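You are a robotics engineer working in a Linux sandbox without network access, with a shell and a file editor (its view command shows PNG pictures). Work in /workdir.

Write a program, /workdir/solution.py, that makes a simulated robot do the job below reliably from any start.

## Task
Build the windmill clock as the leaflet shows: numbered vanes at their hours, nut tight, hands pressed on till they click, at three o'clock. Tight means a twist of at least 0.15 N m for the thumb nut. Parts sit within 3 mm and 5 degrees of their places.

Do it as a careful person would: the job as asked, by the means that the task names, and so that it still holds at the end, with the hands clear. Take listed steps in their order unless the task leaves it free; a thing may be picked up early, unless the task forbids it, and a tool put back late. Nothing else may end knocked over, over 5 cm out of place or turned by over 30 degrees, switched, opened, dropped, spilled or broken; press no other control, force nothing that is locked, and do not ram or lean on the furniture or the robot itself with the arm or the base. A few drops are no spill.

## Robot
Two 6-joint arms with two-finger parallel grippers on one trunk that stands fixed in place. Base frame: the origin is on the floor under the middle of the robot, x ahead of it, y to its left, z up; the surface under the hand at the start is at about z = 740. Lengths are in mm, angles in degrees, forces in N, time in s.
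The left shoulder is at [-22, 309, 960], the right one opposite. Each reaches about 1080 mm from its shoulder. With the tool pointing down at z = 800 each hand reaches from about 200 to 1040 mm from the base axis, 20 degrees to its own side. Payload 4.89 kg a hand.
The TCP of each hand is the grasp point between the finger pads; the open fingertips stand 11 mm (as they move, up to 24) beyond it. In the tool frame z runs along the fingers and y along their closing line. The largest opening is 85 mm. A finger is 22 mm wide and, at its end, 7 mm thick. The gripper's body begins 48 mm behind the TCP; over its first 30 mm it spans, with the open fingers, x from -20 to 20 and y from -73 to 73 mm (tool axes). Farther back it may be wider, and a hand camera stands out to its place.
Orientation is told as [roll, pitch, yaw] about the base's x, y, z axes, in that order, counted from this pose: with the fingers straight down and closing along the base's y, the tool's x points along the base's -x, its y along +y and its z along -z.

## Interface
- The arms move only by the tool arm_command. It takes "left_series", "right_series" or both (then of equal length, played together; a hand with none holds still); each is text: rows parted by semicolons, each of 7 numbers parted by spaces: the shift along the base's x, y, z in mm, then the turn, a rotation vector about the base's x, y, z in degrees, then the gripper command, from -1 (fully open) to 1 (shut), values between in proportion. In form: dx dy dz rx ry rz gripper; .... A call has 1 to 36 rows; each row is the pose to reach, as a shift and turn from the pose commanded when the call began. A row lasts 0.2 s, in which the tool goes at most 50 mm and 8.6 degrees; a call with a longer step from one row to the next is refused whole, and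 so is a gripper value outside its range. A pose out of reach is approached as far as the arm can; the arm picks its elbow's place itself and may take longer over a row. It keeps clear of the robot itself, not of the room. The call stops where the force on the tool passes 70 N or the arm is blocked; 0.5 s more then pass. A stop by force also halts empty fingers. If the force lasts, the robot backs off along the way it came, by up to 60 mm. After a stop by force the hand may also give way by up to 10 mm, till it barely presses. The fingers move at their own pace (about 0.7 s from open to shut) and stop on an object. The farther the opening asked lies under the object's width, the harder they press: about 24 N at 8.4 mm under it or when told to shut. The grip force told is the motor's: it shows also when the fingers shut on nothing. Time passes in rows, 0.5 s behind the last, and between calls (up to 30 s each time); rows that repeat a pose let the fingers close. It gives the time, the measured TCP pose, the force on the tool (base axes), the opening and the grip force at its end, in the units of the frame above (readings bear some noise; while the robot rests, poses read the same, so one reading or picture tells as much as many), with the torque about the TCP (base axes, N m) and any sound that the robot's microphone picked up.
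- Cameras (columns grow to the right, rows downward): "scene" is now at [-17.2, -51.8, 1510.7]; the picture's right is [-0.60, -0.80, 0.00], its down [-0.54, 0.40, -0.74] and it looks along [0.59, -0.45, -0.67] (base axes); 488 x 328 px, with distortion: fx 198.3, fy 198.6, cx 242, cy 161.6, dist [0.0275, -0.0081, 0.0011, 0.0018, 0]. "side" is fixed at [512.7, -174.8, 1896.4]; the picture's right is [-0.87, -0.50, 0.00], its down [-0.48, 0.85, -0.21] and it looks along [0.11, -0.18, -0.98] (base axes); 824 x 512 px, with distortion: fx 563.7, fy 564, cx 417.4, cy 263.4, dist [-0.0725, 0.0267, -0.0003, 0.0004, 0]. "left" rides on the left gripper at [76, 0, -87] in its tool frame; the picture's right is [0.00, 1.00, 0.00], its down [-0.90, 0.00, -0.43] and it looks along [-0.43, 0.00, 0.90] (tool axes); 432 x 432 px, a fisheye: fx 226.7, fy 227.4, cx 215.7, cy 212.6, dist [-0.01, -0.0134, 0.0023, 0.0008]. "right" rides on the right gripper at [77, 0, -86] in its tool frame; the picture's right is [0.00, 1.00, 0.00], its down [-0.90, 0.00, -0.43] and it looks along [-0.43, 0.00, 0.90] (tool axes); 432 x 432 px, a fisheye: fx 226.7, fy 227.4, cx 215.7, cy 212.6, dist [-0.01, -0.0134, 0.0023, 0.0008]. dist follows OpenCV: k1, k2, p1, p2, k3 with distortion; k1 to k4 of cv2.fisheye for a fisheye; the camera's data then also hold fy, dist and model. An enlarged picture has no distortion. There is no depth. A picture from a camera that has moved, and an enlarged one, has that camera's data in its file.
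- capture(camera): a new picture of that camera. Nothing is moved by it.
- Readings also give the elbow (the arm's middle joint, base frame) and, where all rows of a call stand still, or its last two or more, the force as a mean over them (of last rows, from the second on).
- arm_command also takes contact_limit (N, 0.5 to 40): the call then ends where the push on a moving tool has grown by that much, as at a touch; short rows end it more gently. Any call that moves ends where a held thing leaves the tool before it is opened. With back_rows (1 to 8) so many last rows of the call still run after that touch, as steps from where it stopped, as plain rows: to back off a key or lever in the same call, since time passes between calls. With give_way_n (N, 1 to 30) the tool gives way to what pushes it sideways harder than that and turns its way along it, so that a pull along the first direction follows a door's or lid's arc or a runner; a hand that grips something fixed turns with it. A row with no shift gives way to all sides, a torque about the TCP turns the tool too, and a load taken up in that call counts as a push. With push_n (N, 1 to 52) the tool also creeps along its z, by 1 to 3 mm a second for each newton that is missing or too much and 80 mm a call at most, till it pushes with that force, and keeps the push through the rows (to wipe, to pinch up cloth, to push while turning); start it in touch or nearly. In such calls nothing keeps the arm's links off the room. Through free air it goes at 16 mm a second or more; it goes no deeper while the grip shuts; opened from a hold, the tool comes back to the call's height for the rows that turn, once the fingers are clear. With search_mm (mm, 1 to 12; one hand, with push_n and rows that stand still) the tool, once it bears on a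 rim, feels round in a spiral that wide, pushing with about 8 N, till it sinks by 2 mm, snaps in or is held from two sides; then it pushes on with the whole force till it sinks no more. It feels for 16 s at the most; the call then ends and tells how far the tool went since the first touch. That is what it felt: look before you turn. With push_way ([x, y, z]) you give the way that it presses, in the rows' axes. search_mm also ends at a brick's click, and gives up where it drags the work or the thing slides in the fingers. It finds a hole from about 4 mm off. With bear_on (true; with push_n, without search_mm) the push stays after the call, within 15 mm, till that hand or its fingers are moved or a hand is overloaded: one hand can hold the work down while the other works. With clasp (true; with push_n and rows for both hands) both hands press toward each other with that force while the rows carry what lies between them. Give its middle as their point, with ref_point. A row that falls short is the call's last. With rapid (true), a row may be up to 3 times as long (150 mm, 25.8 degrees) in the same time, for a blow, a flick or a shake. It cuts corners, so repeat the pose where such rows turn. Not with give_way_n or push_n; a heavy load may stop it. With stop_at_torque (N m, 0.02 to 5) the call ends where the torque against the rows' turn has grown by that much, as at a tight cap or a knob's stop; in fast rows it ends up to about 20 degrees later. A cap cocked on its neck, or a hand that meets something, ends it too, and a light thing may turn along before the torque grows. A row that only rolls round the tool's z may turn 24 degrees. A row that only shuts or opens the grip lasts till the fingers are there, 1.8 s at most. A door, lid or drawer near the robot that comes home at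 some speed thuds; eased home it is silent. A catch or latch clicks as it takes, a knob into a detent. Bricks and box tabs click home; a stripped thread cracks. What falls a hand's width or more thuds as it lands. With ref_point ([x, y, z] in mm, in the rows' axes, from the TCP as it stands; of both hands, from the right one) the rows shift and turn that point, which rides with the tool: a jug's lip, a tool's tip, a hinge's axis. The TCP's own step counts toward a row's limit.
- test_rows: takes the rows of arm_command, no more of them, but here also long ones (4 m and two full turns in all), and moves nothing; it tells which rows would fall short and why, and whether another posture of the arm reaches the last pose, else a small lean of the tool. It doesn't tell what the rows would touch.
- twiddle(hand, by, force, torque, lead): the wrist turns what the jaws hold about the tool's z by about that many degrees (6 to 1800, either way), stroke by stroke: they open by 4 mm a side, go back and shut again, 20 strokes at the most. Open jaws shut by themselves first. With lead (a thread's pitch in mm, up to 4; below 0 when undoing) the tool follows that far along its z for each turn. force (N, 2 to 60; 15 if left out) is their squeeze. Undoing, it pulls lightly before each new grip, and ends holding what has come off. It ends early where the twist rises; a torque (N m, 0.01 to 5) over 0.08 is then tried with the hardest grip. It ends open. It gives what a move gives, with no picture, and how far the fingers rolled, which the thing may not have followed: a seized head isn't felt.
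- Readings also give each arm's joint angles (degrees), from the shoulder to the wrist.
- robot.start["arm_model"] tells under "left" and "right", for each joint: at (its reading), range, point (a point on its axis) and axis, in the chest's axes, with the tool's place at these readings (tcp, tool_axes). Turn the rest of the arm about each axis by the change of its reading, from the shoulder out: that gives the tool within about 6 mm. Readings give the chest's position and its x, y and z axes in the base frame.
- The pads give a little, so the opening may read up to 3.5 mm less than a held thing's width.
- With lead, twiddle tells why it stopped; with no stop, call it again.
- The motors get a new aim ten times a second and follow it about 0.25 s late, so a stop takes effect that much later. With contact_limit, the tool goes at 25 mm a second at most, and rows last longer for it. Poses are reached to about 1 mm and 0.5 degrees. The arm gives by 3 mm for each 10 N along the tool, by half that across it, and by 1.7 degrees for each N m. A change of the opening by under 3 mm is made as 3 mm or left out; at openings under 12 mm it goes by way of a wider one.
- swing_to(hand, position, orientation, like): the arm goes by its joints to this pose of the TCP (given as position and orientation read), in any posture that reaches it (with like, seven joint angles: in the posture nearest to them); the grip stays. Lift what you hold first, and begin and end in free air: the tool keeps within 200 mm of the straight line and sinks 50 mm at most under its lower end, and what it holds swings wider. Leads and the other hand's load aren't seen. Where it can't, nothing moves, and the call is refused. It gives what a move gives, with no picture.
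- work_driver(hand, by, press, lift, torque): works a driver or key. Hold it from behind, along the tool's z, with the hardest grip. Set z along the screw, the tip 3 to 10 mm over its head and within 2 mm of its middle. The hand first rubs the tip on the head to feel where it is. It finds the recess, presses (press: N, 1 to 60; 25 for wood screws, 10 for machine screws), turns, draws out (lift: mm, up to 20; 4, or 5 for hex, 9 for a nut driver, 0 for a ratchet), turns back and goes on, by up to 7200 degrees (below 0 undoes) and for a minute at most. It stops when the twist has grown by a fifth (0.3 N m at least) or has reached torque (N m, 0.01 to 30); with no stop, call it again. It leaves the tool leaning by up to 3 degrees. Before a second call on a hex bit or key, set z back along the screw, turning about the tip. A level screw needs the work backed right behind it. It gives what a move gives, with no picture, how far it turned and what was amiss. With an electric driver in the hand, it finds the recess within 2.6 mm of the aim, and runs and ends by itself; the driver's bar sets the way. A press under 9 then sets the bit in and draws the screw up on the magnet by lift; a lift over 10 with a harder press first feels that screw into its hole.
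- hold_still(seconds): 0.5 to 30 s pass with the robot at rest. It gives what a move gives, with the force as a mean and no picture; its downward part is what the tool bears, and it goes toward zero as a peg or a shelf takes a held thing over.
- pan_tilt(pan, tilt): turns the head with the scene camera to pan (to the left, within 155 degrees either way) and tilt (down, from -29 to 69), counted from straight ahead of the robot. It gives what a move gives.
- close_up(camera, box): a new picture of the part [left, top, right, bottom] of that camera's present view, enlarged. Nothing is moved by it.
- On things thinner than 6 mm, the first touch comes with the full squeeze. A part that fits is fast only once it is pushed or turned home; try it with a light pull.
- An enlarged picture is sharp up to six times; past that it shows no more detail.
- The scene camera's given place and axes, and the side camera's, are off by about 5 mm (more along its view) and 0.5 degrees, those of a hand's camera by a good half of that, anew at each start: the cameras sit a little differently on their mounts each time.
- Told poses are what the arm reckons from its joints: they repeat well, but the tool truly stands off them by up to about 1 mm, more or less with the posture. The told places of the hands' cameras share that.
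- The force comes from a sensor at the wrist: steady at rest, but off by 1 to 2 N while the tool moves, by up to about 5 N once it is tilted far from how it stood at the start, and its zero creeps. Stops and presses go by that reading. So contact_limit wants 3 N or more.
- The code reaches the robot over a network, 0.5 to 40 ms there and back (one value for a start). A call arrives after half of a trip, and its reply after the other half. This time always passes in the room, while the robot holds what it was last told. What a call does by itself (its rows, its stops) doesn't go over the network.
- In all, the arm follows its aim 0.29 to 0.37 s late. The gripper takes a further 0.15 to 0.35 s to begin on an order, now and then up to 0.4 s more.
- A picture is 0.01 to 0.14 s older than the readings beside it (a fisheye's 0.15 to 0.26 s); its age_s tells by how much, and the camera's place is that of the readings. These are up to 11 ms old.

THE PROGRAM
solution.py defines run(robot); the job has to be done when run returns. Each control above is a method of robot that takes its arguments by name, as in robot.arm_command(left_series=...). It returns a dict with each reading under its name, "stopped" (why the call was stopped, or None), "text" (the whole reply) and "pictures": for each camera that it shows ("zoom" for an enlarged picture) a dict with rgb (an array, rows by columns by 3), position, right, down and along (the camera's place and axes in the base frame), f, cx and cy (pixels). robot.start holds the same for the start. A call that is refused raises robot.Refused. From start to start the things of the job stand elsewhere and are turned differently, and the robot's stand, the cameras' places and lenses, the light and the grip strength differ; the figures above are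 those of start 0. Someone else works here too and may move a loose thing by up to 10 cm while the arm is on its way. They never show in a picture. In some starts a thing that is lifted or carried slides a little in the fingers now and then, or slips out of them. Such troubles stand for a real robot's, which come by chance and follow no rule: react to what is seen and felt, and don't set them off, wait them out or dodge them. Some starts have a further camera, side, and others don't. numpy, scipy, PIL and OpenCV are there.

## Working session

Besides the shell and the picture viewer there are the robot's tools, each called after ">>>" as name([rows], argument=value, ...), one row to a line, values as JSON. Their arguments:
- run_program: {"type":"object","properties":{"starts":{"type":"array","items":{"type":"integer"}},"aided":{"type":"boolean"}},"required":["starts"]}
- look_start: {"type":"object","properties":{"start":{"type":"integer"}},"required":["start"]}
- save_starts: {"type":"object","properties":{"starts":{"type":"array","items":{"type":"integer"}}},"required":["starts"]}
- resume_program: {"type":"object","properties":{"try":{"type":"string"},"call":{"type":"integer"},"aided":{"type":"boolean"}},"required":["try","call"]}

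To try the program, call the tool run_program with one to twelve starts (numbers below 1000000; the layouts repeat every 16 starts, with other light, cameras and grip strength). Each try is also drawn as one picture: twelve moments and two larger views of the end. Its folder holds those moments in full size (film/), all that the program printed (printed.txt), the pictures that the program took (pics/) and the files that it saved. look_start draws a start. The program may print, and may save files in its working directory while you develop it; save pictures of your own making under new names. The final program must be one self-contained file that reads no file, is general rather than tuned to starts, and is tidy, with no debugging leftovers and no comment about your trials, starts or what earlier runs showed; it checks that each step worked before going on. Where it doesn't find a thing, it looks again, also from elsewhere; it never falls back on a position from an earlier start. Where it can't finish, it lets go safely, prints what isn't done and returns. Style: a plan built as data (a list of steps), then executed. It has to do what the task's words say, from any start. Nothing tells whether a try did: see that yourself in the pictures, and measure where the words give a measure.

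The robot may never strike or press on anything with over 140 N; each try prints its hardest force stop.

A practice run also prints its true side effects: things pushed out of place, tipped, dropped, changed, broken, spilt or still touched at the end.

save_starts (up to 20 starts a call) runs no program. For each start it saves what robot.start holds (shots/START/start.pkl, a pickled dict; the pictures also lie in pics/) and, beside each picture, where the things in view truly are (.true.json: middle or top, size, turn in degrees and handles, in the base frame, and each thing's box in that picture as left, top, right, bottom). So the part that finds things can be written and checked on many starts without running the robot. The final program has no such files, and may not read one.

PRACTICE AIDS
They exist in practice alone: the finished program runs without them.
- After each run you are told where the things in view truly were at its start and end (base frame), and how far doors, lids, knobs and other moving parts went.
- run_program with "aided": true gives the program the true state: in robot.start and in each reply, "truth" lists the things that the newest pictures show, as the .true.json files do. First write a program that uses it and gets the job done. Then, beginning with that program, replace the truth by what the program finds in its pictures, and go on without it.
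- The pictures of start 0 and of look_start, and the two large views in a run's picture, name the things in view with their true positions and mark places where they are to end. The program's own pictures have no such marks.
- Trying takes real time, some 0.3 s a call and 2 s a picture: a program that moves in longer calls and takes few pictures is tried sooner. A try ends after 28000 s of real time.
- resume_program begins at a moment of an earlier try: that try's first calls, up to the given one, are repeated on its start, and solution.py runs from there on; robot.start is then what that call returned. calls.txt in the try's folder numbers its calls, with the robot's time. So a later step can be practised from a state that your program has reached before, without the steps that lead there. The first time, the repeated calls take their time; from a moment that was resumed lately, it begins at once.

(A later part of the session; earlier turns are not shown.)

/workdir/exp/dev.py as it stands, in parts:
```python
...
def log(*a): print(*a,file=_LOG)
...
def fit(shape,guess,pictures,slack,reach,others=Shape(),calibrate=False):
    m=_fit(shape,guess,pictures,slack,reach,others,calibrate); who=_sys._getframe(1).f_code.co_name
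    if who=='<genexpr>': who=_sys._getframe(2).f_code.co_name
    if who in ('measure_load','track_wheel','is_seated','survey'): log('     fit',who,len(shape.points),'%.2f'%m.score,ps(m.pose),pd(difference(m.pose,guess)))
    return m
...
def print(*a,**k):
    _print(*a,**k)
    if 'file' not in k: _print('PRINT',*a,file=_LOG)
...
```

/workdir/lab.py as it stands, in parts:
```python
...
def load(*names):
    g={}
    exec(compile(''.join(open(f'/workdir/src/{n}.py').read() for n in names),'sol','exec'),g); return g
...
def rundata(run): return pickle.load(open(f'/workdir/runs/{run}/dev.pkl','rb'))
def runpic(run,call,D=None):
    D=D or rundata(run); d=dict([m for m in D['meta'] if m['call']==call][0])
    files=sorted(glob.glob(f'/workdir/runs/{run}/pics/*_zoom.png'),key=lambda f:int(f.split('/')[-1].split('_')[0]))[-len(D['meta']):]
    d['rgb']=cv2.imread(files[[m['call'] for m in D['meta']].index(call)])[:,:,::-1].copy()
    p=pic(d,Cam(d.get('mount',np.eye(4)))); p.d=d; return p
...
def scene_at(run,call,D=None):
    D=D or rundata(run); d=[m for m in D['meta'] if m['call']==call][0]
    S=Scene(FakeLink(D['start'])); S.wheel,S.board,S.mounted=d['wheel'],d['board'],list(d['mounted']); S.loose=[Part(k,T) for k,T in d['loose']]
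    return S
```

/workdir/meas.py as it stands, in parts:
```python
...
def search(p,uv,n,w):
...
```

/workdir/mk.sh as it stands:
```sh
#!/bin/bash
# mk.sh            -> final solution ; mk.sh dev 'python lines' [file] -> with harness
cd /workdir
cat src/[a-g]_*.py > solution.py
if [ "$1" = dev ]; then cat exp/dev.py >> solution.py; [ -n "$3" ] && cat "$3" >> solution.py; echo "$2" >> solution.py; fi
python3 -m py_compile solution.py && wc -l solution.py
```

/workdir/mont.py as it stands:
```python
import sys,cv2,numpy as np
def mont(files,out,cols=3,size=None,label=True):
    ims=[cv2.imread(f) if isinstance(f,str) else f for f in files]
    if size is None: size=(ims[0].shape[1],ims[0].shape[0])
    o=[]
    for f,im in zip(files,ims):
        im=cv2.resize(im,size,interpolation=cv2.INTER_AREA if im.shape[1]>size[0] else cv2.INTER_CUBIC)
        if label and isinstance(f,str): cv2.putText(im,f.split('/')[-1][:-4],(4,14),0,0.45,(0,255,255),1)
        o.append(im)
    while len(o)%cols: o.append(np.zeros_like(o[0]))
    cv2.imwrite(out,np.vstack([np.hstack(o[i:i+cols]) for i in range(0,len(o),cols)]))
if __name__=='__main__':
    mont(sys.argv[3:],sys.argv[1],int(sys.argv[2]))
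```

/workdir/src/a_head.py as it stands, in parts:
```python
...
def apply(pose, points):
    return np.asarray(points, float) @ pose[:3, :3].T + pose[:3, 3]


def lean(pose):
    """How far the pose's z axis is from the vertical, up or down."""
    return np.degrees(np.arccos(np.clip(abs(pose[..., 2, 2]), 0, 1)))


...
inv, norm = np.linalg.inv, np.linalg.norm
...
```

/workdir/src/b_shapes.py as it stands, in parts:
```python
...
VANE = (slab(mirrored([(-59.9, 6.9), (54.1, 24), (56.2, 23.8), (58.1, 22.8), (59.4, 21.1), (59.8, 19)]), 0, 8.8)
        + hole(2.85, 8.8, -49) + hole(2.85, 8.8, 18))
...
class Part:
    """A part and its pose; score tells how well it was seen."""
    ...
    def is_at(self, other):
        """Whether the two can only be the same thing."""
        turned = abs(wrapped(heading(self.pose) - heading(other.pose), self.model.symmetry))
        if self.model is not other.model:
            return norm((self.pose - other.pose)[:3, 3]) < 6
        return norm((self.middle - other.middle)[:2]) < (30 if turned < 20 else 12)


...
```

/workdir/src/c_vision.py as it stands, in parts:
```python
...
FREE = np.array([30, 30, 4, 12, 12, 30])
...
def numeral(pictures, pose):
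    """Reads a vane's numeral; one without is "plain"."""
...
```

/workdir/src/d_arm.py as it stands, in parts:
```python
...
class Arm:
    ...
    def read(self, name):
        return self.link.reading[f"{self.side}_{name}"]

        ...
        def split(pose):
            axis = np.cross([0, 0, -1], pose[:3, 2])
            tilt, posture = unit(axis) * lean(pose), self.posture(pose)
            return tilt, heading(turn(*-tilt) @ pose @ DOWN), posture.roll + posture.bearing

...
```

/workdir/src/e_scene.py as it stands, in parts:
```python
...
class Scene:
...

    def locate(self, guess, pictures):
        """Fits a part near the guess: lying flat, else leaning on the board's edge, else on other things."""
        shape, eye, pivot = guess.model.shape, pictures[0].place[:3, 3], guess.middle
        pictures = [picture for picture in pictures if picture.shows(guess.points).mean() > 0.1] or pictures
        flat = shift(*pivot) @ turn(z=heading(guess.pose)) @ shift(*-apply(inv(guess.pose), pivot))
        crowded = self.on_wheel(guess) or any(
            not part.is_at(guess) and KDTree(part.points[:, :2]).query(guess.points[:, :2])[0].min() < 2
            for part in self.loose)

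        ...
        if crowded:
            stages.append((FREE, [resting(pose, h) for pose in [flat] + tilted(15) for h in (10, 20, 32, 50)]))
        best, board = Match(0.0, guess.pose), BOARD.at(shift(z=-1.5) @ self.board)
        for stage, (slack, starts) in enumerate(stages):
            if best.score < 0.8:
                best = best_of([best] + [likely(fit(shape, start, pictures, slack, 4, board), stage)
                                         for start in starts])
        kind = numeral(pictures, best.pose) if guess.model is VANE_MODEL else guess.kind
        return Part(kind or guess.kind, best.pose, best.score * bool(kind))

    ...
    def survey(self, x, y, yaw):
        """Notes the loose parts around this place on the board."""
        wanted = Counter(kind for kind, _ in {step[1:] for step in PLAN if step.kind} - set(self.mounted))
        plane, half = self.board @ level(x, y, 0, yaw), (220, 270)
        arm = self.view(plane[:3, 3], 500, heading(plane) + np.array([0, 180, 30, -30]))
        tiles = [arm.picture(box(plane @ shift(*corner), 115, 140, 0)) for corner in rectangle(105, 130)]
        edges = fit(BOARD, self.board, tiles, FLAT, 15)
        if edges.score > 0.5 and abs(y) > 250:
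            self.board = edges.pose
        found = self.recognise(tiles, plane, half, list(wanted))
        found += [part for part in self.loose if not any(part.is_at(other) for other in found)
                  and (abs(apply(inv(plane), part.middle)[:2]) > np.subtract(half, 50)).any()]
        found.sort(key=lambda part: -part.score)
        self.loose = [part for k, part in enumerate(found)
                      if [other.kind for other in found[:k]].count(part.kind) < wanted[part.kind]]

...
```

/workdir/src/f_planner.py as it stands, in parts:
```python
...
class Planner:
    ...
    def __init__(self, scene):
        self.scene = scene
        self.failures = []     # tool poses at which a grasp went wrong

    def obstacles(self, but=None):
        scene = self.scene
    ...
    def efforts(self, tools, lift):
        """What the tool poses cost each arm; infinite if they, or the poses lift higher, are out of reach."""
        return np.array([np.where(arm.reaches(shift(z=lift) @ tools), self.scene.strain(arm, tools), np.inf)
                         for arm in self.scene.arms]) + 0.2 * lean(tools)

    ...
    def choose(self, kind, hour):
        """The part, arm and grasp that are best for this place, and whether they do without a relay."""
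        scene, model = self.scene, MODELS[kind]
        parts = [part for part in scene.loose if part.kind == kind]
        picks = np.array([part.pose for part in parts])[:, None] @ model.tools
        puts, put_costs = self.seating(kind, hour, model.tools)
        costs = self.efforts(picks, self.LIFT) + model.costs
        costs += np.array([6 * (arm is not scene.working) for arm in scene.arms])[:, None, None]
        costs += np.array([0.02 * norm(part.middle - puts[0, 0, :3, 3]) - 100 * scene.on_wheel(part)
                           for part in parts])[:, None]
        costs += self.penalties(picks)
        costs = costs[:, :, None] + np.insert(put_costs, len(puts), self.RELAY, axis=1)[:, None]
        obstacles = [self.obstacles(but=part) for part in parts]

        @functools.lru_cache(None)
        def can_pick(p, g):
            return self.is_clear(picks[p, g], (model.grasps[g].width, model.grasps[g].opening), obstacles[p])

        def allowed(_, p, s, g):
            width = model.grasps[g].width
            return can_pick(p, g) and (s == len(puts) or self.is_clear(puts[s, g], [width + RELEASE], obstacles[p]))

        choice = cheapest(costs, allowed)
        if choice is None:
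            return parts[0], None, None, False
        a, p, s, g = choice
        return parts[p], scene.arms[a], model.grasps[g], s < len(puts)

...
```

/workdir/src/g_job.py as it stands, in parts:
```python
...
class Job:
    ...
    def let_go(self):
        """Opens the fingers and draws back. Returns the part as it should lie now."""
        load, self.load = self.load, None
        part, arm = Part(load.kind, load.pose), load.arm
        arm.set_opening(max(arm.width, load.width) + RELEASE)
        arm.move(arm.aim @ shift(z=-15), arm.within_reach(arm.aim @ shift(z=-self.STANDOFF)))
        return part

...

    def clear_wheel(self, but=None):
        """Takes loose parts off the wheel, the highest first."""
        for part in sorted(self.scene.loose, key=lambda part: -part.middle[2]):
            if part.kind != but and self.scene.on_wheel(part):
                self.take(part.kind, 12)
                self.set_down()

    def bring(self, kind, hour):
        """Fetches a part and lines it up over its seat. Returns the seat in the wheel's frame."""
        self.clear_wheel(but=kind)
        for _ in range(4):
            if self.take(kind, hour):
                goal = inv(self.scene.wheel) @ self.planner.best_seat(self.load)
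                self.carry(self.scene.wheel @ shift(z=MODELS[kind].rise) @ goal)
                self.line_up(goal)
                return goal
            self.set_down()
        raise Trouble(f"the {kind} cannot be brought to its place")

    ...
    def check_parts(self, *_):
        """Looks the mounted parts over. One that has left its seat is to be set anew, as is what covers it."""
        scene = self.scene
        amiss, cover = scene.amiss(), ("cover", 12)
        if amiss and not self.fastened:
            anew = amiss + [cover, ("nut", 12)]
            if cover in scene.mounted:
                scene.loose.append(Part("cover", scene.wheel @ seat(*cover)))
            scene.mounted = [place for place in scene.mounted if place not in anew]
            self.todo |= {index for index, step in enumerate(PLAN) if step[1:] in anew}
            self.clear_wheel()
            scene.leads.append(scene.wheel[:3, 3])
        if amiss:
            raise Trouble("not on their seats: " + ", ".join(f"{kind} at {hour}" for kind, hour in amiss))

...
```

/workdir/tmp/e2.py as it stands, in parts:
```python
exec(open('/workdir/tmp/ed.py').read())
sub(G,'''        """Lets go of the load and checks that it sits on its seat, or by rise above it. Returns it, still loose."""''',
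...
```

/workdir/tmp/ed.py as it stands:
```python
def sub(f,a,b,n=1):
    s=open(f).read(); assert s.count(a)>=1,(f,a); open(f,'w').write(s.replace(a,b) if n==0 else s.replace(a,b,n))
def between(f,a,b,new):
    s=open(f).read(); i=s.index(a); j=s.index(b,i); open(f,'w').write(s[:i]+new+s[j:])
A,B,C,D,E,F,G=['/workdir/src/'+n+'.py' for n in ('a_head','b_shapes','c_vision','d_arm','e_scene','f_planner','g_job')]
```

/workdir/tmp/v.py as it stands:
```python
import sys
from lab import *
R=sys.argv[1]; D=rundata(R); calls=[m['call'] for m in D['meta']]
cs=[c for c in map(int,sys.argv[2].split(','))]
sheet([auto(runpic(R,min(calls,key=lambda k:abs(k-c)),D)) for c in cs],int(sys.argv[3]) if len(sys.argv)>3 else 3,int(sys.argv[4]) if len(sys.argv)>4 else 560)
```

```bash
cd /workdir && python3 - 034_start1 496,505,618,655,686,749 3 560 < tmp/v.py; sed -n 378,392p runs/034_start1/log.txt | cut -c1-250
```

```text
#717 pic right examine<approach
  == examine ('plain', '[927.2 -140.5 761.0 | yaw -53.2 lean 11.6]', np.float64(0.86), '(-1.4 -0.3 2.6 0.3 1.1 0.6)') cpu 0.2
  == choose (('plain', 2), '[927.2 -140.5 761.0 | yaw -53.2 lean 11.6]', 'right', '[1.7 0.0 26.2 | yaw -0.0 lean 36.0]', 18.799999999999997, 37, 53, np.True_) cpu 0.1
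#718 t1166/1297 arm_ r approach<take  (920.0 -131.3 827.3) (-0.3 24.6 126.7) w 52.9 F (0.1 -2.8 -1.7) Mz 0.07  
#720 pic right examine<approach
  == examine ('plain', '[927.4 -140.5 761.1 | yaw -53.2 lean 11.4]', np.float64(0.88), '(0.2 0.0 0.1 -0.2 -0.0 -0.0)') cpu 0.2
#721 t1169/1300 arm_ r take<bring  (924.7 -138.2 808.2) (-0.3 24.6 126.7) w 52.9 F (-0.2 -2.3 -1.4) Mz 0.06  
#722 t1171/1302 arm_ r take<bring {'contact_limit': 7} (930.8 -146.1 786.8) (-0.3 24.6 126.7) w 52.9 F (0.0 -2.6 -1.1) Mz 0.07  
#723 t1173/1305 arm_ r set_opening<take  (930.8 -146.0 786.7) (-0.3 24.6 126.7) w 35.5 F (-0.1 -2.5 -1.4) Mz 0.07  
#724 t1175/1307 arm_ r carry<bring  (879.2 -93.5 813.4) (0.3 36.1 121.0) w 35.5 F (0.0 -3.5 -2.3) Mz 0.13  
#726 pic right measure_load<measure_both
     fit measure_load 264 0.80 [879.1 -92.3 787.0 | yaw -59.2 lean 0.3] (0.2 0.1 0.0 0.0 0.0 0.1)
     fit track_wheel 4338 0.56 [831.9 -13.4 749.2 | yaw 1.0 lean 0.0] (-0.0 0.1 0.0 -0.0 -0.0 0.1)
#727 t1179/1313 arm_ r settle<set_vane {'contact_limit': 9} (879.3 -93.6 795.8) (0.2 36.2 121.0) w 35.5 F (-0.1 -3.8 0.4) Mz 0.1  
  == settle 0.2 cpu 0.0
```

View /workdir/tmp/a.png

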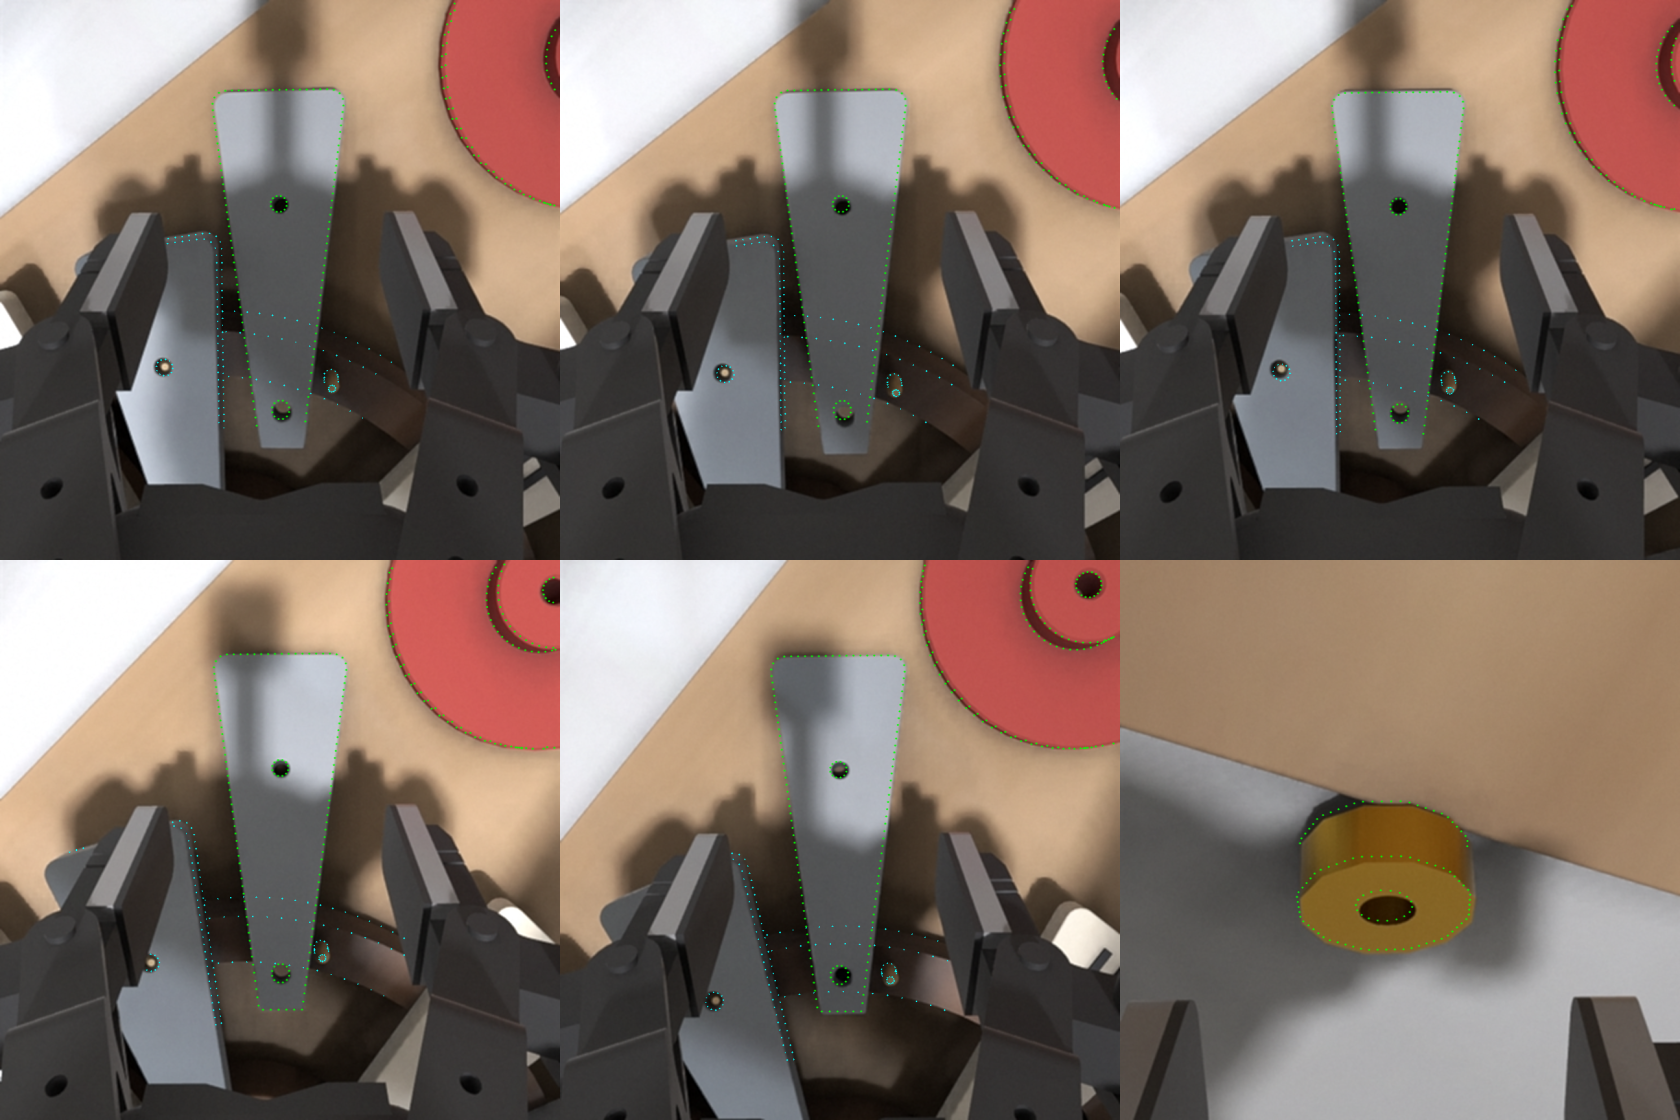

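```bash
cd /workdir && cat > tmp/x.py <<'EOF'
from lab import *
R='034_start1'; D=rundata(R)
for c in (496,505,511,618):
    p=runpic(R,c,D); S=scene_at(R,c,D)
    part=[q for q in S.loose if q.kind=='plain'][0]
    m=fit(VANE,part.pose,[p],FREE,4); print(c,round(m.score,2),numeral([p],m.pose))
EOF
python3 < tmp/x.py; cat > tmp/slips.py <<'EOF'
import re,glob,sys,collections
T=collections.defaultdict(list)
for f in sorted(glob.glob('/workdir/runs/0[23]*_start*/log.txt')):
    L=open(f).read().split('\n'); ch=None
    for i,l in enumerate(L):
        m=re.search(r"== choose \(\('([\w ]+)', (\d+)\), '\[.*?lean ([\d.]+)\]', '(\w+)', '\[(.*?) \| yaw (\S+) lean ([\d.]+)\]', ([\d.]+), (\d+)",l)
        if m: ch=m
        if 'set_opening<take' in l and ch:
            w=float(re.search(r' w ([\d.]+)',l).group(1))
            if abs(w-int(ch.group(9)))>4: continue
            lost=False
            for k in L[i+1:]:
                if 'let_go' in k: break
                if 'left the tool' in k: lost=True;break
            kind=ch.group(1); kind='vane' if kind in('plain','III','VI','IX') else kind
            T[kind,round(float(ch.group(7))/6)*6,ch.group(6).lstrip('-') if kind=='vane' else ''].append((round(w-int(ch.group(9)),1),lost,f.split('/')[3],float(ch.group(3))))
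for k in sorted(T): v=T[k]; print(k,len(v),'dw %.1f'%(sum(x[0] for x in v)/len(v)),[(x[0],x[2],x[3]) for x in v if x[1]])
EOF
python3 tmp/slips.py
```

```text
496 0.93 None
505 0.92 None
511 0.93 None
618 0.93 plain
('cover', 0, '') 15 dw -0.9 []
('cover', 6, '') 3 dw -1.3 []
('cover', 18, '') 1 dw -0.5 []
('hour hand', 0, '') 13 dw -0.8 []
('minute hand', 0, '') 4 dw 0.0 []
('minute hand', 6, '') 2 dw -0.6 []
('minute hand', 12, '') 2 dw -0.6 [(-0.8, '031_start2', 0.0)]
('nut', 0, '') 7 dw -0.0 []
('nut', 6, '') 2 dw 0.0 []
('nut', 12, '') 1 dw 0.0 []
('nut', 30, '') 2 dw 0.0 [(0.0, '034_start1', 22.0)]
('vane', 0, '0.0') 25 dw -0.2 []
('vane', 0, '180.0') 38 dw -0.3 []
('vane', 6, '0.0') 6 dw -0.1 []
('vane', 6, '0.6') 1 dw 0.6 []
('vane', 6, '180.0') 5 dw -0.3 []
('vane', 12, '0.0') 2 dw -0.1 []
('vane', 12, '180.0') 5 dw 0.1 []
('vane', 18, '0.0') 2 dw 0.0 []
('vane', 18, '1.9') 1 dw 0.3 []
('vane', 24, '0.0') 1 dw 0.4 []
('vane', 36, '0.0') 13 dw -1.1 [(-0.9, '034_start1', 13.9), (-1.6, '034_start1', 12.6), (-1.5, '034_start1', 11.1)]
('vane', 36, '4.3') 1 dw -0.6 []
```

```bash
cd /workdir && cat > tmp/e3.py <<'EOF'
exec(open('/workdir/tmp/ed.py').read())
sub(E,"return Part(kind or guess.kind, best.pose, best.score * bool(kind))","return Part(kind or guess.kind, best.pose, best.score - 0.12 * (kind is None))")
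sub(E,'''        found += [part for part in self.loose if not any(part.is_at(other) for other in found)
                  and (abs(apply(inv(plane), part.middle)[:2]) > np.subtract(half, 50)).any()]
''','''        found += [part for part in self.loose if not any(part.is_at(other) for other in found)
                  and (self.on_spindle(part) or (abs(apply(inv(plane), part.middle)[:2]) + 50 > half).any())]
''')
sub(E,'''    def locate(self, guess''','''    def on_spindle(self, part):
        return norm((part.pose - self.wheel)[:2, 3]) < 6

    def locate(self, guess''')
sub(G,'''            self.clear_wheel()
            scene.leads''','''            scene.leads''')
sub(G,'''    def clear_wheel(self, but=None):
        """Takes loose parts off the wheel, the highest first."""''','''    def clear_wheel(self, but):
        """Takes loose parts of other kinds off the wheel, the highest first."""''')
sub(G,"self.clear_wheel(but=kind)","self.clear_wheel(but=kind)")
sub(F,'''        self.failures = []     # tool poses at which a grasp went wrong
''','''        self.failures = []     # tool poses at which a grasp went wrong
        self.slips = 0         # how often in a row a load was lost: slanting grasps are shunned the more
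''')
sub(F,"costs = self.efforts(picks, self.LIFT) + model.costs\n","costs = self.efforts(picks, self.LIFT) + model.costs + self.slips * lean(model.tools)\n")
sub(G,'''        part, arm = Part(load.kind, load.pose), load.arm
''','''        part, arm = Part(load.kind, load.pose), load.arm
        self.planner.slips = self.planner.slips + 1 if load.is_lost else 0
''')
EOF
python3 tmp/e3.py && ./mk.sh dev '' && sed -n '/def check_parts/,/def free_hand/p' src/g_job.py
```

```text
1778 solution.py
    def check_parts(self, *_):
        """Looks the mounted parts over. One that has left its seat is to be set anew, as is what covers it."""
        scene = self.scene
        amiss, cover = scene.amiss(), ("cover", 12)
        if amiss and not self.fastened:
            anew = amiss + [cover, ("nut", 12)]
            if cover in scene.mounted:
                scene.loose.append(Part("cover", scene.wheel @ seat(*cover)))
            scene.mounted = [place for place in scene.mounted if place not in anew]
            self.todo |= {index for index, step in enumerate(PLAN) if step[1:] in anew}
            scene.leads.append(scene.wheel[:3, 3])
        if amiss:
            raise Trouble("not on their seats: " + ", ".join(f"{kind} at {hour}" for kind, hour in amiss))

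    # ------------------------------------------------------------ going through the plan

    def free_hand(self):
```

>>> run_program(starts=[2,3,4,8,9,11,12,15,6])

```text
start 2: the program ran to its end; ended at 3893 s after 1676 calls; force stops 0; side effects: none; picture: runs/035_start2/film.png
truly, at the start (base frame, mm): plain vane middle [700.0, -180.0, 753.0], turned -90.0 degrees; plain vane middle [700.0, 250.0, 753.0], turned -90.0 degrees; number three vane middle [860.0, 316.0, 754.0], turned 90.0 degrees; plain vane middle [700.0, -312.0, 753.0], turned -90.0 degrees; plain vane middle [700.0, 316.0, 753.0], turned 90.0 degrees; number six vane middle [700.0, -246.0, 754.0], turned 90.0 degrees; plain vane middle [700.0, 448.0, 753.0], turned 90.0 degrees; plain vane middle [860.0, 250.0, 753.0], turned -90.0 degrees; number nine vane middle [700.0, 382.0, 754.0], turned -90.0 degrees; plain vane middle [860.0, 382.0, 753.0], turned -90.0 degrees; plain vane middle [970.0, 510.0, 748.0], turned -159.0 degrees; hub cover middle [844.0, -214.0, 757.0], turned -179.0 degrees; thumb nut middle [699.0, -411.0, 754.0], turned 28.0 degrees; hour hand middle [838.0, -315.0, 754.0], turned 0.0 degrees; minute hand middle [894.0, -428.0, 745.0], turned -95.0 degrees; clock frame middle [802.0, 35.0, 787.0], turned -90.0 degrees
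truly, at the end (base frame, mm): plain vane middle [811.0, -2.0, 753.0], turned -118.0 degrees; plain vane middle [921.0, 86.0, 773.0], turned -117.0 degrees; number three vane middle [843.0, 37.0, 774.0], turned -177.0 degrees; plain vane middle [757.0, 171.0, 773.0], turned 63.0 degrees; plain vane middle [888.0, 51.0, 773.0], turned -148.0 degrees; number six vane middle [747.0, 125.0, 774.0], turned 92.0 degrees; plain vane middle [761.0, 79.0, 773.0], turned 123.0 degrees; plain vane middle [865.0, 260.0, 753.0], turned -89.0 degrees; number nine vane middle [835.0, 221.0, 774.0], turned 3.0 degrees; plain vane middle [796.0, 47.0, 773.0], turned 153.0 degrees; plain vane middle [789.0, 207.0, 773.0], turned 33.0 degrees; hub cover middle [844.0, -214.0, 757.0], turned -179.0 degrees; thumb nut middle [699.0, -411.0, 754.0], turned 28.0 degrees; hour hand middle [838.0, -315.0, 754.0], turned 0.0 degrees; minute hand middle [894.0, -428.0, 745.0], turned -95.0 degrees
set vane (VI at 6): the VI slipped or met something on its way
set vane (VI at 6): the fingers did not get hold of the VI
set vane (VI at 6): the fingers did not get hold of the VI
set vane (VI at 6): the fingers did not get hold of the VI
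set vane (VI at 6): the fingers did not get hold of the plain
set vane (VI at 6): the VI is not seen well enough to be grasped
set vane (plain at 10): no plain is to be seen
set vane (plain at 10): no plain is to be seen
set vane (plain at 10): no plain is to be seen
set vane (plain at 10): no plain is to be seen
set vane (plain at 10): no plain is to be seen
set vane (plain at 10): no camera gets a view of [668. 669. 765.]
set vane (plain at 10): no camera gets a view of [668. 669. 765.]
reached step 11 of 21 calls 1676 t 3893.0 real 7001

start 3: the program ran to its end; ended at 810 s after 510 calls; force stops 0; side effects: none; picture: runs/035_start3/film.png
truly, at the start (base frame, mm): plain vane middle [750.0, -230.0, 753.0], turned -90.0 degrees; plain vane middle [750.0, 200.0, 753.0], turned -90.0 degrees; number three vane middle [910.0, 266.0, 754.0], turned 90.0 degrees; plain vane middle [750.0, -362.0, 753.0], turned -90.0 degrees; plain vane middle [750.0, 266.0, 753.0], turned 90.0 degrees; number six vane middle [750.0, -296.0, 754.0], turned 90.0 degrees; plain vane middle [738.0, 439.0, 753.0], turned -123.0 degrees; plain vane middle [910.0, 200.0, 753.0], turned -90.0 degrees; number nine vane middle [750.0, 332.0, 754.0], turned -90.0 degrees; plain vane middle [910.0, 332.0, 753.0], turned -90.0 degrees; plain vane middle [910.0, 398.0, 753.0], turned 90.0 degrees; hub cover middle [920.0, -265.0, 757.0], turned -90.0 degrees; thumb nut middle [745.0, -430.0, 754.0], turned -90.0 degrees; hour hand middle [888.0, -365.0, 754.0], turned 0.0 degrees; minute hand middle [904.0, -449.0, 754.0], turned -91.0 degrees
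truly, at the end (base frame, mm): plain vane middle [915.0, -60.0, 773.0], turned -120.0 degrees; plain vane middle [790.0, -94.0, 773.0], turned 150.0 degrees; number three vane middle [836.0, -106.0, 774.0], turned -180.0 degrees; plain vane middle [882.0, -94.0, 773.0], turned -150.0 degrees; plain vane middle [755.0, 32.0, 773.0], turned 60.0 degrees; number six vane middle [743.0, -14.0, 774.0], turned 90.0 degrees; plain vane middle [915.0, 32.0, 773.0], turned -60.0 degrees; plain vane middle [756.0, -60.0, 773.0], turned 120.0 degrees; number nine vane middle [835.0, 78.0, 774.0], turned 0.0 degrees; plain vane middle [789.0, 66.0, 773.0], turned 30.0 degrees; plain vane middle [881.0, 66.0, 773.0], turned -30.0 degrees; hub cover middle [835.0, -14.0, 786.0], turned -85.0 degrees; thumb nut middle [835.0, -14.0, 799.0], turned -122.0 degrees; hour hand middle [835.0, -46.0, 811.0], turned -90.0 degrees; minute hand middle [885.0, -14.0, 822.0], turned -90.0 degrees
set vane (plain at 5): the plain slipped or met something on its way
The nut is tight: it bore 0.26 N m.
press hand (hour hand at 3): the hour hand slipped or met something on its way
reached step 21 of 21 calls 510 t 810.2 real 1889

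start 4: the program ran to its end; ended at 743 s after 461 calls; force stops 0; side effects: none; picture: runs/035_start4/film.png
truly, at the start (base frame, mm): plain vane middle [700.0, -180.0, 753.0], turned -90.0 degrees; plain vane middle [700.0, 250.0, 753.0], turned -90.0 degrees; number three vane middle [860.0, 316.0, 754.0], turned 90.0 degrees; plain vane middle [700.0, -312.0, 753.0], turned -90.0 degrees; plain vane middle [700.0, 316.0, 753.0], turned 90.0 degrees; number six vane middle [700.0, -246.0, 754.0], turned 90.0 degrees; plain vane middle [687.0, 469.0, 753.0], turned 116.0 degrees; plain vane middle [860.0, 250.0, 753.0], turned -90.0 degrees; number nine vane middle [700.0, 382.0, 754.0], turned -90.0 degrees; plain vane middle [860.0, 382.0, 753.0], turned -90.0 degrees; plain vane middle [847.0, 493.0, 753.0], turned -144.0 degrees; hub cover middle [860.0, -208.0, 757.0], turned 0.0 degrees; thumb nut middle [746.0, -422.0, 751.0], turned -56.0 degrees; hour hand middle [838.0, -315.0, 754.0], turned 0.0 degrees; minute hand middle [855.0, -370.0, 754.0], turned -90.0 degrees; clock frame middle [802.0, 35.0, 787.0], turned -90.0 degrees
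truly, at the end (base frame, mm): plain vane middle [866.0, -11.0, 773.0], turned -120.0 degrees; plain vane middle [741.0, -46.0, 773.0], turned 151.0 degrees; number three vane middle [787.0, -58.0, 774.0], turned -180.0 degrees; plain vane middle [866.0, 81.0, 773.0], turned -60.0 degrees; plain vane middle [707.0, -12.0, 773.0], turned 121.0 degrees; number six vane middle [694.0, 34.0, 774.0], turned 90.0 degrees; plain vane middle [706.0, 80.0, 773.0], turned 60.0 degrees; plain vane middle [833.0, -45.0, 773.0], turned -149.0 degrees; number nine vane middle [786.0, 126.0, 774.0], turned 0.0 degrees; plain vane middle [832.0, 114.0, 773.0], turned -29.0 degrees; plain vane middle [740.0, 114.0, 773.0], turned 31.0 degrees; hub cover middle [787.0, 34.0, 786.0], turned 24.0 degrees; thumb nut middle [786.0, 34.0, 799.0], turned 156.0 degrees; hour hand middle [787.0, 2.0, 811.0], turned -89.0 degrees; minute hand middle [836.0, 35.0, 822.0], turned -89.0 degrees
set vane (III at 3): the fingers did not get hold of the III
The nut is tight: it bore 0.28 N m.
reached step 21 of 21 calls 461 t 743.4 real 1730

start 8: the program ran to its end; ended at 857 s after 520 calls; force stops 0; side effects: none; picture: runs/035_start8/film.png
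truly, at the start (base frame, mm): plain vane middle [750.0, -230.0, 753.0], turned -90.0 degrees; plain vane middle [750.0, 200.0, 753.0], turned -90.0 degrees; number three vane middle [910.0, 266.0, 754.0], turned 90.0 degrees; plain vane middle [750.0, -362.0, 753.0], turned -90.0 degrees; plain vane middle [750.0, 266.0, 753.0], turned 90.0 degrees; number six vane middle [750.0, -296.0, 754.0], turned 90.0 degrees; plain vane middle [706.0, 432.0, 753.0], turned 138.0 degrees; plain vane middle [910.0, 200.0, 753.0], turned -90.0 degrees; number nine vane middle [750.0, 332.0, 754.0], turned -90.0 degrees; plain vane middle [910.0, 332.0, 753.0], turned -90.0 degrees; plain vane middle [895.0, 436.0, 753.0], turned 173.0 degrees; hub cover middle [920.0, -265.0, 757.0], turned -90.0 degrees; thumb nut middle [734.0, -495.0, 745.0], turned -132.0 degrees; hour hand middle [888.0, -365.0, 754.0], turned 0.0 degrees; minute hand middle [890.0, -468.0, 754.0], turned -41.0 degrees
truly, at the end (base frame, mm): plain vane middle [917.0, -60.0, 773.0], turned -120.0 degrees; plain vane middle [791.0, -94.0, 773.0], turned 150.0 degrees; number three vane middle [837.0, -106.0, 774.0], turned 180.0 degrees; plain vane middle [883.0, -94.0, 773.0], turned -150.0 degrees; plain vane middle [758.0, 32.0, 773.0], turned 60.0 degrees; number six vane middle [746.0, -15.0, 774.0], turned 90.0 degrees; plain vane middle [918.0, 31.0, 773.0], turned -61.0 degrees; plain vane middle [758.0, -60.0, 773.0], turned 120.0 degrees; number nine vane middle [837.0, 78.0, 774.0], turned 0.0 degrees; plain vane middle [791.0, 65.0, 773.0], turned 30.0 degrees; plain vane middle [884.0, 65.0, 773.0], turned -30.0 degrees; hub cover middle [837.0, -15.0, 786.0], turned -66.0 degrees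; thumb nut middle [837.0, -15.0, 799.0], turned -141.0 degrees; hour hand middle [838.0, -47.0, 811.0], turned -90.0 degrees; minute hand middle [887.0, -15.0, 822.0], turned -90.0 degrees
set vane (plain at 1): the plain slipped or met something on its way
The nut is tight: it bore 0.27 N m.
reached step 21 of 21 calls 520 t 857.5 real 1904

start 9: the program ran to its end; ended at 757 s after 462 calls; force stops 0; side effects: none; picture: runs/035_start9/film.png
truly, at the start (base frame, mm): plain vane middle [750.0, -180.0, 753.0], turned -90.0 degrees; plain vane middle [750.0, 250.0, 753.0], turned -90.0 degrees; number three vane middle [910.0, 316.0, 754.0], turned 90.0 degrees; plain vane middle [750.0, -312.0, 753.0], turned -90.0 degrees; plain vane middle [750.0, 316.0, 753.0], turned 90.0 degrees; number six vane middle [750.0, -246.0, 754.0], turned 90.0 degrees; plain vane middle [745.0, 487.0, 753.0], turned -128.0 degrees; plain vane middle [910.0, 250.0, 753.0], turned -90.0 degrees; number nine vane middle [750.0, 382.0, 754.0], turned -90.0 degrees; plain vane middle [910.0, 382.0, 753.0], turned -90.0 degrees; plain vane middle [952.0, 480.0, 753.0], turned 135.0 degrees; hub cover middle [949.0, -206.0, 757.0], turned -2.0 degrees; thumb nut middle [794.0, -380.0, 754.0], turned 117.0 degrees; hour hand middle [914.0, -314.0, 754.0], turned 22.0 degrees; minute hand middle [851.0, -465.0, 750.0], turned 170.0 degrees; clock frame middle [852.0, 35.0, 787.0], turned -90.0 degrees
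truly, at the end (base frame, mm): plain vane middle [880.0, -46.0, 773.0], turned -152.0 degrees; plain vane middle [915.0, -13.0, 773.0], turned -122.0 degrees; number three vane middle [833.0, -56.0, 774.0], turned 178.0 degrees; plain vane middle [787.0, -43.0, 773.0], turned 148.0 degrees; plain vane middle [758.0, 85.0, 773.0], turned 58.0 degrees; number six vane middle [744.0, 39.0, 774.0], turned 88.0 degrees; plain vane middle [918.0, 79.0, 773.0], turned -62.0 degrees; plain vane middle [755.0, -7.0, 773.0], turned 118.0 degrees; number nine vane middle [840.0, 128.0, 774.0], turned -2.0 degrees; plain vane middle [793.0, 117.0, 773.0], turned 28.0 degrees; plain vane middle [885.0, 114.0, 773.0], turned -32.0 degrees; hub cover middle [836.0, 36.0, 786.0], turned -14.0 degrees; thumb nut middle [836.0, 36.0, 799.0], turned 98.0 degrees; hour hand middle [836.0, 3.0, 811.0], turned -91.0 degrees; minute hand middle [886.0, 35.0, 822.0], turned -91.0 degrees
The nut is tight: it bore 0.23 N m.
reached step 21 of 21 calls 462 t 756.9 real 1837

start 11: the program ran to its end; ended at 791 s after 490 calls; force stops 0; side effects: none; picture: runs/035_start11/film.png
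truly, at the start (base frame, mm): plain vane middle [700.0, -230.0, 753.0], turned -90.0 degrees; plain vane middle [700.0, 200.0, 753.0], turned -90.0 degrees; number three vane middle [860.0, 266.0, 754.0], turned 90.0 degrees; plain vane middle [700.0, -362.0, 753.0], turned -90.0 degrees; plain vane middle [700.0, 266.0, 753.0], turned 90.0 degrees; number six vane middle [700.0, -296.0, 754.0], turned 90.0 degrees; plain vane middle [680.0, 442.0, 752.0], turned 91.0 degrees; plain vane middle [860.0, 200.0, 753.0], turned -90.0 degrees; number nine vane middle [700.0, 332.0, 754.0], turned -90.0 degrees; plain vane middle [860.0, 332.0, 753.0], turned -90.0 degrees; plain vane middle [952.0, 410.0, 753.0], turned 84.0 degrees; hub cover middle [870.0, -265.0, 757.0], turned -90.0 degrees; thumb nut middle [714.0, -457.0, 754.0], turned 116.0 degrees; hour hand middle [838.0, -365.0, 754.0], turned 0.0 degrees; minute hand middle [849.0, -492.0, 745.0], turned -99.0 degrees; clock frame middle [802.0, -15.0, 787.0], turned -90.0 degrees
truly, at the end (base frame, mm): plain vane middle [866.0, -64.0, 773.0], turned -119.0 degrees; plain vane middle [833.0, -98.0, 773.0], turned -149.0 degrees; number three vane middle [787.0, -111.0, 774.0], turned -179.0 degrees; plain vane middle [741.0, -99.0, 773.0], turned 151.0 degrees; plain vane middle [707.0, -66.0, 773.0], turned 121.0 degrees; number six vane middle [693.0, -20.0, 774.0], turned 91.0 degrees; plain vane middle [865.0, 28.0, 773.0], turned -59.0 degrees; plain vane middle [739.0, 60.0, 773.0], turned 31.0 degrees; number nine vane middle [785.0, 73.0, 774.0], turned 1.0 degrees; plain vane middle [831.0, 61.0, 773.0], turned -29.0 degrees; plain vane middle [705.0, 26.0, 773.0], turned 61.0 degrees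; hub cover middle [786.0, -19.0, 786.0], turned -64.0 degrees; thumb nut middle [786.0, -19.0, 799.0], turned 87.0 degrees; hour hand middle [786.0, -51.0, 811.0], turned -90.0 degrees; minute hand middle [836.0, -18.0, 822.0], turned -88.0 degrees
The nut is tight: it bore 0.26 N m.
reached step 21 of 21 calls 490 t 791.4 real 1795

start 12: the program ran to its end; ended at 716 s after 461 calls; force stops 0; side effects: none; picture: runs/035_start12/film.png
truly, at the start (base frame, mm): plain vane middle [700.0, -180.0, 753.0], turned -90.0 degrees; plain vane middle [700.0, 250.0, 753.0], turned -90.0 degrees; number three vane middle [860.0, 316.0, 754.0], turned 90.0 degrees; plain vane middle [700.0, -312.0, 753.0], turned -90.0 degrees; plain vane middle [700.0, 316.0, 753.0], turned 90.0 degrees; number six vane middle [700.0, -246.0, 754.0], turned 90.0 degrees; plain vane middle [714.0, 461.0, 753.0], turned 74.0 degrees; plain vane middle [860.0, 250.0, 753.0], turned -90.0 degrees; number nine vane middle [700.0, 382.0, 754.0], turned -90.0 degrees; plain vane middle [860.0, 382.0, 753.0], turned -90.0 degrees; plain vane middle [860.0, 448.0, 753.0], turned 90.0 degrees; hub cover middle [881.0, -230.0, 757.0], turned -88.0 degrees; thumb nut middle [733.0, -367.0, 754.0], turned 114.0 degrees; hour hand middle [814.0, -348.0, 754.0], turned -44.0 degrees; minute hand middle [792.0, -446.0, 745.0], turned -95.0 degrees; clock frame middle [802.0, 35.0, 787.0], turned -90.0 degrees
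truly, at the end (base frame, mm): plain vane middle [866.0, -12.0, 773.0], turned -120.0 degrees; plain vane middle [740.0, -45.0, 773.0], turned 150.0 degrees; number three vane middle [785.0, -57.0, 774.0], turned 180.0 degrees; plain vane middle [866.0, 81.0, 773.0], turned -60.0 degrees; plain vane middle [706.0, -11.0, 773.0], turned 120.0 degrees; number six vane middle [694.0, 35.0, 774.0], turned 90.0 degrees; plain vane middle [706.0, 81.0, 773.0], turned 60.0 degrees; plain vane middle [832.0, -45.0, 773.0], turned -150.0 degrees; number nine vane middle [786.0, 127.0, 774.0], turned 0.0 degrees; plain vane middle [740.0, 115.0, 773.0], turned 30.0 degrees; plain vane middle [832.0, 115.0, 773.0], turned -30.0 degrees; hub cover middle [786.0, 35.0, 786.0], turned -90.0 degrees; thumb nut middle [786.0, 35.0, 799.0], turned 96.0 degrees; hour hand middle [786.0, 2.0, 811.0], turned -90.0 degrees; minute hand middle [836.0, 35.0, 822.0], turned -90.0 degrees
set vane (plain at 5): the plain slipped or met something on its way
The nut is tight: it bore 0.26 N m.
reached step 21 of 21 calls 461 t 716.3 real 1665

start 15: the program ran to its end; ended at 797 s after 525 calls; force stops 0; side effects: none; picture: runs/035_start15/film.png
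truly, at the start (base frame, mm): plain vane middle [750.0, -230.0, 753.0], turned -90.0 degrees; plain vane middle [750.0, 200.0, 753.0], turned -90.0 degrees; number three vane middle [910.0, 266.0, 754.0], turned 90.0 degrees; plain vane middle [750.0, -362.0, 753.0], turned -90.0 degrees; plain vane middle [750.0, 266.0, 753.0], turned 90.0 degrees; number six vane middle [750.0, -296.0, 754.0], turned 90.0 degrees; plain vane middle [724.0, 434.0, 753.0], turned -137.0 degrees; plain vane middle [910.0, 200.0, 753.0], turned -90.0 degrees; number nine vane middle [750.0, 332.0, 754.0], turned -90.0 degrees; plain vane middle [910.0, 332.0, 753.0], turned -90.0 degrees; plain vane middle [957.0, 457.0, 751.0], turned -133.0 degrees; hub cover middle [920.0, -265.0, 757.0], turned -90.0 degrees; thumb nut middle [800.0, -463.0, 754.0], turned 1.0 degrees; hour hand middle [888.0, -365.0, 754.0], turned 0.0 degrees; minute hand middle [925.0, -446.0, 754.0], turned 113.0 degrees
truly, at the end (base frame, mm): plain vane middle [914.0, -62.0, 773.0], turned -120.0 degrees; plain vane middle [788.0, -95.0, 773.0], turned 150.0 degrees; number three vane middle [834.0, -107.0, 774.0], turned 179.0 degrees; plain vane middle [880.0, -95.0, 773.0], turned -150.0 degrees; plain vane middle [755.0, 31.0, 773.0], turned 60.0 degrees; number six vane middle [742.0, -15.0, 774.0], turned 90.0 degrees; plain vane middle [881.0, 64.0, 773.0], turned -30.0 degrees; plain vane middle [754.0, -61.0, 773.0], turned 119.0 degrees; number nine vane middle [835.0, 77.0, 774.0], turned 0.0 degrees; plain vane middle [789.0, 65.0, 773.0], turned 30.0 degrees; plain vane middle [915.0, 30.0, 773.0], turned -60.0 degrees; hub cover middle [835.0, -15.0, 786.0], turned -66.0 degrees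; thumb nut middle [834.0, -15.0, 799.0], turned -24.0 degrees; hour hand middle [834.0, -48.0, 811.0], turned -90.0 degrees; minute hand middle [884.0, -15.0, 822.0], turned -90.0 degrees
set vane (plain at 11): the fingers did not get hold of the plain
set vane (plain at 11): the fingers did not get hold of the plain
The nut is tight: it bore 0.26 N m.
reached step 21 of 21 calls 525 t 796.5 real 1829

start 6: the program ran to its end; ended at 870 s after 517 calls; force stops 0; side effects: none; picture: runs/035_start6/film.png
truly, at the start (base frame, mm): plain vane middle [704.0, -195.0, 753.0], turned -91.0 degrees; plain vane middle [750.0, 200.0, 753.0], turned -90.0 degrees; number three vane middle [910.0, 266.0, 754.0], turned 90.0 degrees; plain vane middle [750.0, -362.0, 753.0], turned -90.0 degrees; plain vane middle [750.0, 266.0, 753.0], turned 90.0 degrees; number six vane middle [750.0, -296.0, 754.0], turned 90.0 degrees; plain vane middle [757.0, 455.0, 751.0], turned -151.0 degrees; plain vane middle [910.0, 200.0, 753.0], turned -90.0 degrees; number nine vane middle [750.0, 332.0, 754.0], turned -90.0 degrees; plain vane middle [910.0, 332.0, 753.0], turned -90.0 degrees; plain vane middle [995.0, 450.0, 751.0], turned -123.0 degrees; hub cover middle [920.0, -265.0, 757.0], turned -90.0 degrees; thumb nut middle [769.0, -446.0, 754.0], turned 103.0 degrees; hour hand middle [888.0, -365.0, 754.0], turned 0.0 degrees; minute hand middle [901.0, -473.0, 745.0], turned -88.0 degrees; clock frame middle [852.0, -15.0, 787.0], turned -90.0 degrees
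truly, at the end (base frame, mm): plain vane middle [914.0, -64.0, 773.0], turned -120.0 degrees; plain vane middle [788.0, -98.0, 773.0], turned 150.0 degrees; number three vane middle [834.0, -110.0, 774.0], turned -180.0 degrees; plain vane middle [880.0, -98.0, 773.0], turned -150.0 degrees; plain vane middle [754.0, 27.0, 773.0], turned 60.0 degrees; number six vane middle [742.0, -19.0, 774.0], turned 90.0 degrees; plain vane middle [880.0, 62.0, 773.0], turned -30.0 degrees; plain vane middle [754.0, -64.0, 773.0], turned 119.0 degrees; number nine vane middle [834.0, 73.0, 774.0], turned 1.0 degrees; plain vane middle [788.0, 61.0, 773.0], turned 31.0 degrees; plain vane middle [913.0, 28.0, 773.0], turned -60.0 degrees; hub cover middle [834.0, -19.0, 786.0], turned -65.0 degrees; thumb nut middle [834.0, -18.0, 799.0], turned 66.0 degrees; hour hand middle [834.0, -51.0, 811.0], turned -90.0 degrees; minute hand middle [884.0, -18.0, 822.0], turned -90.0 degrees
The nut is tight: it bore 0.28 N m.
reached step 21 of 21 calls 517 t 869.7 real 2035
```

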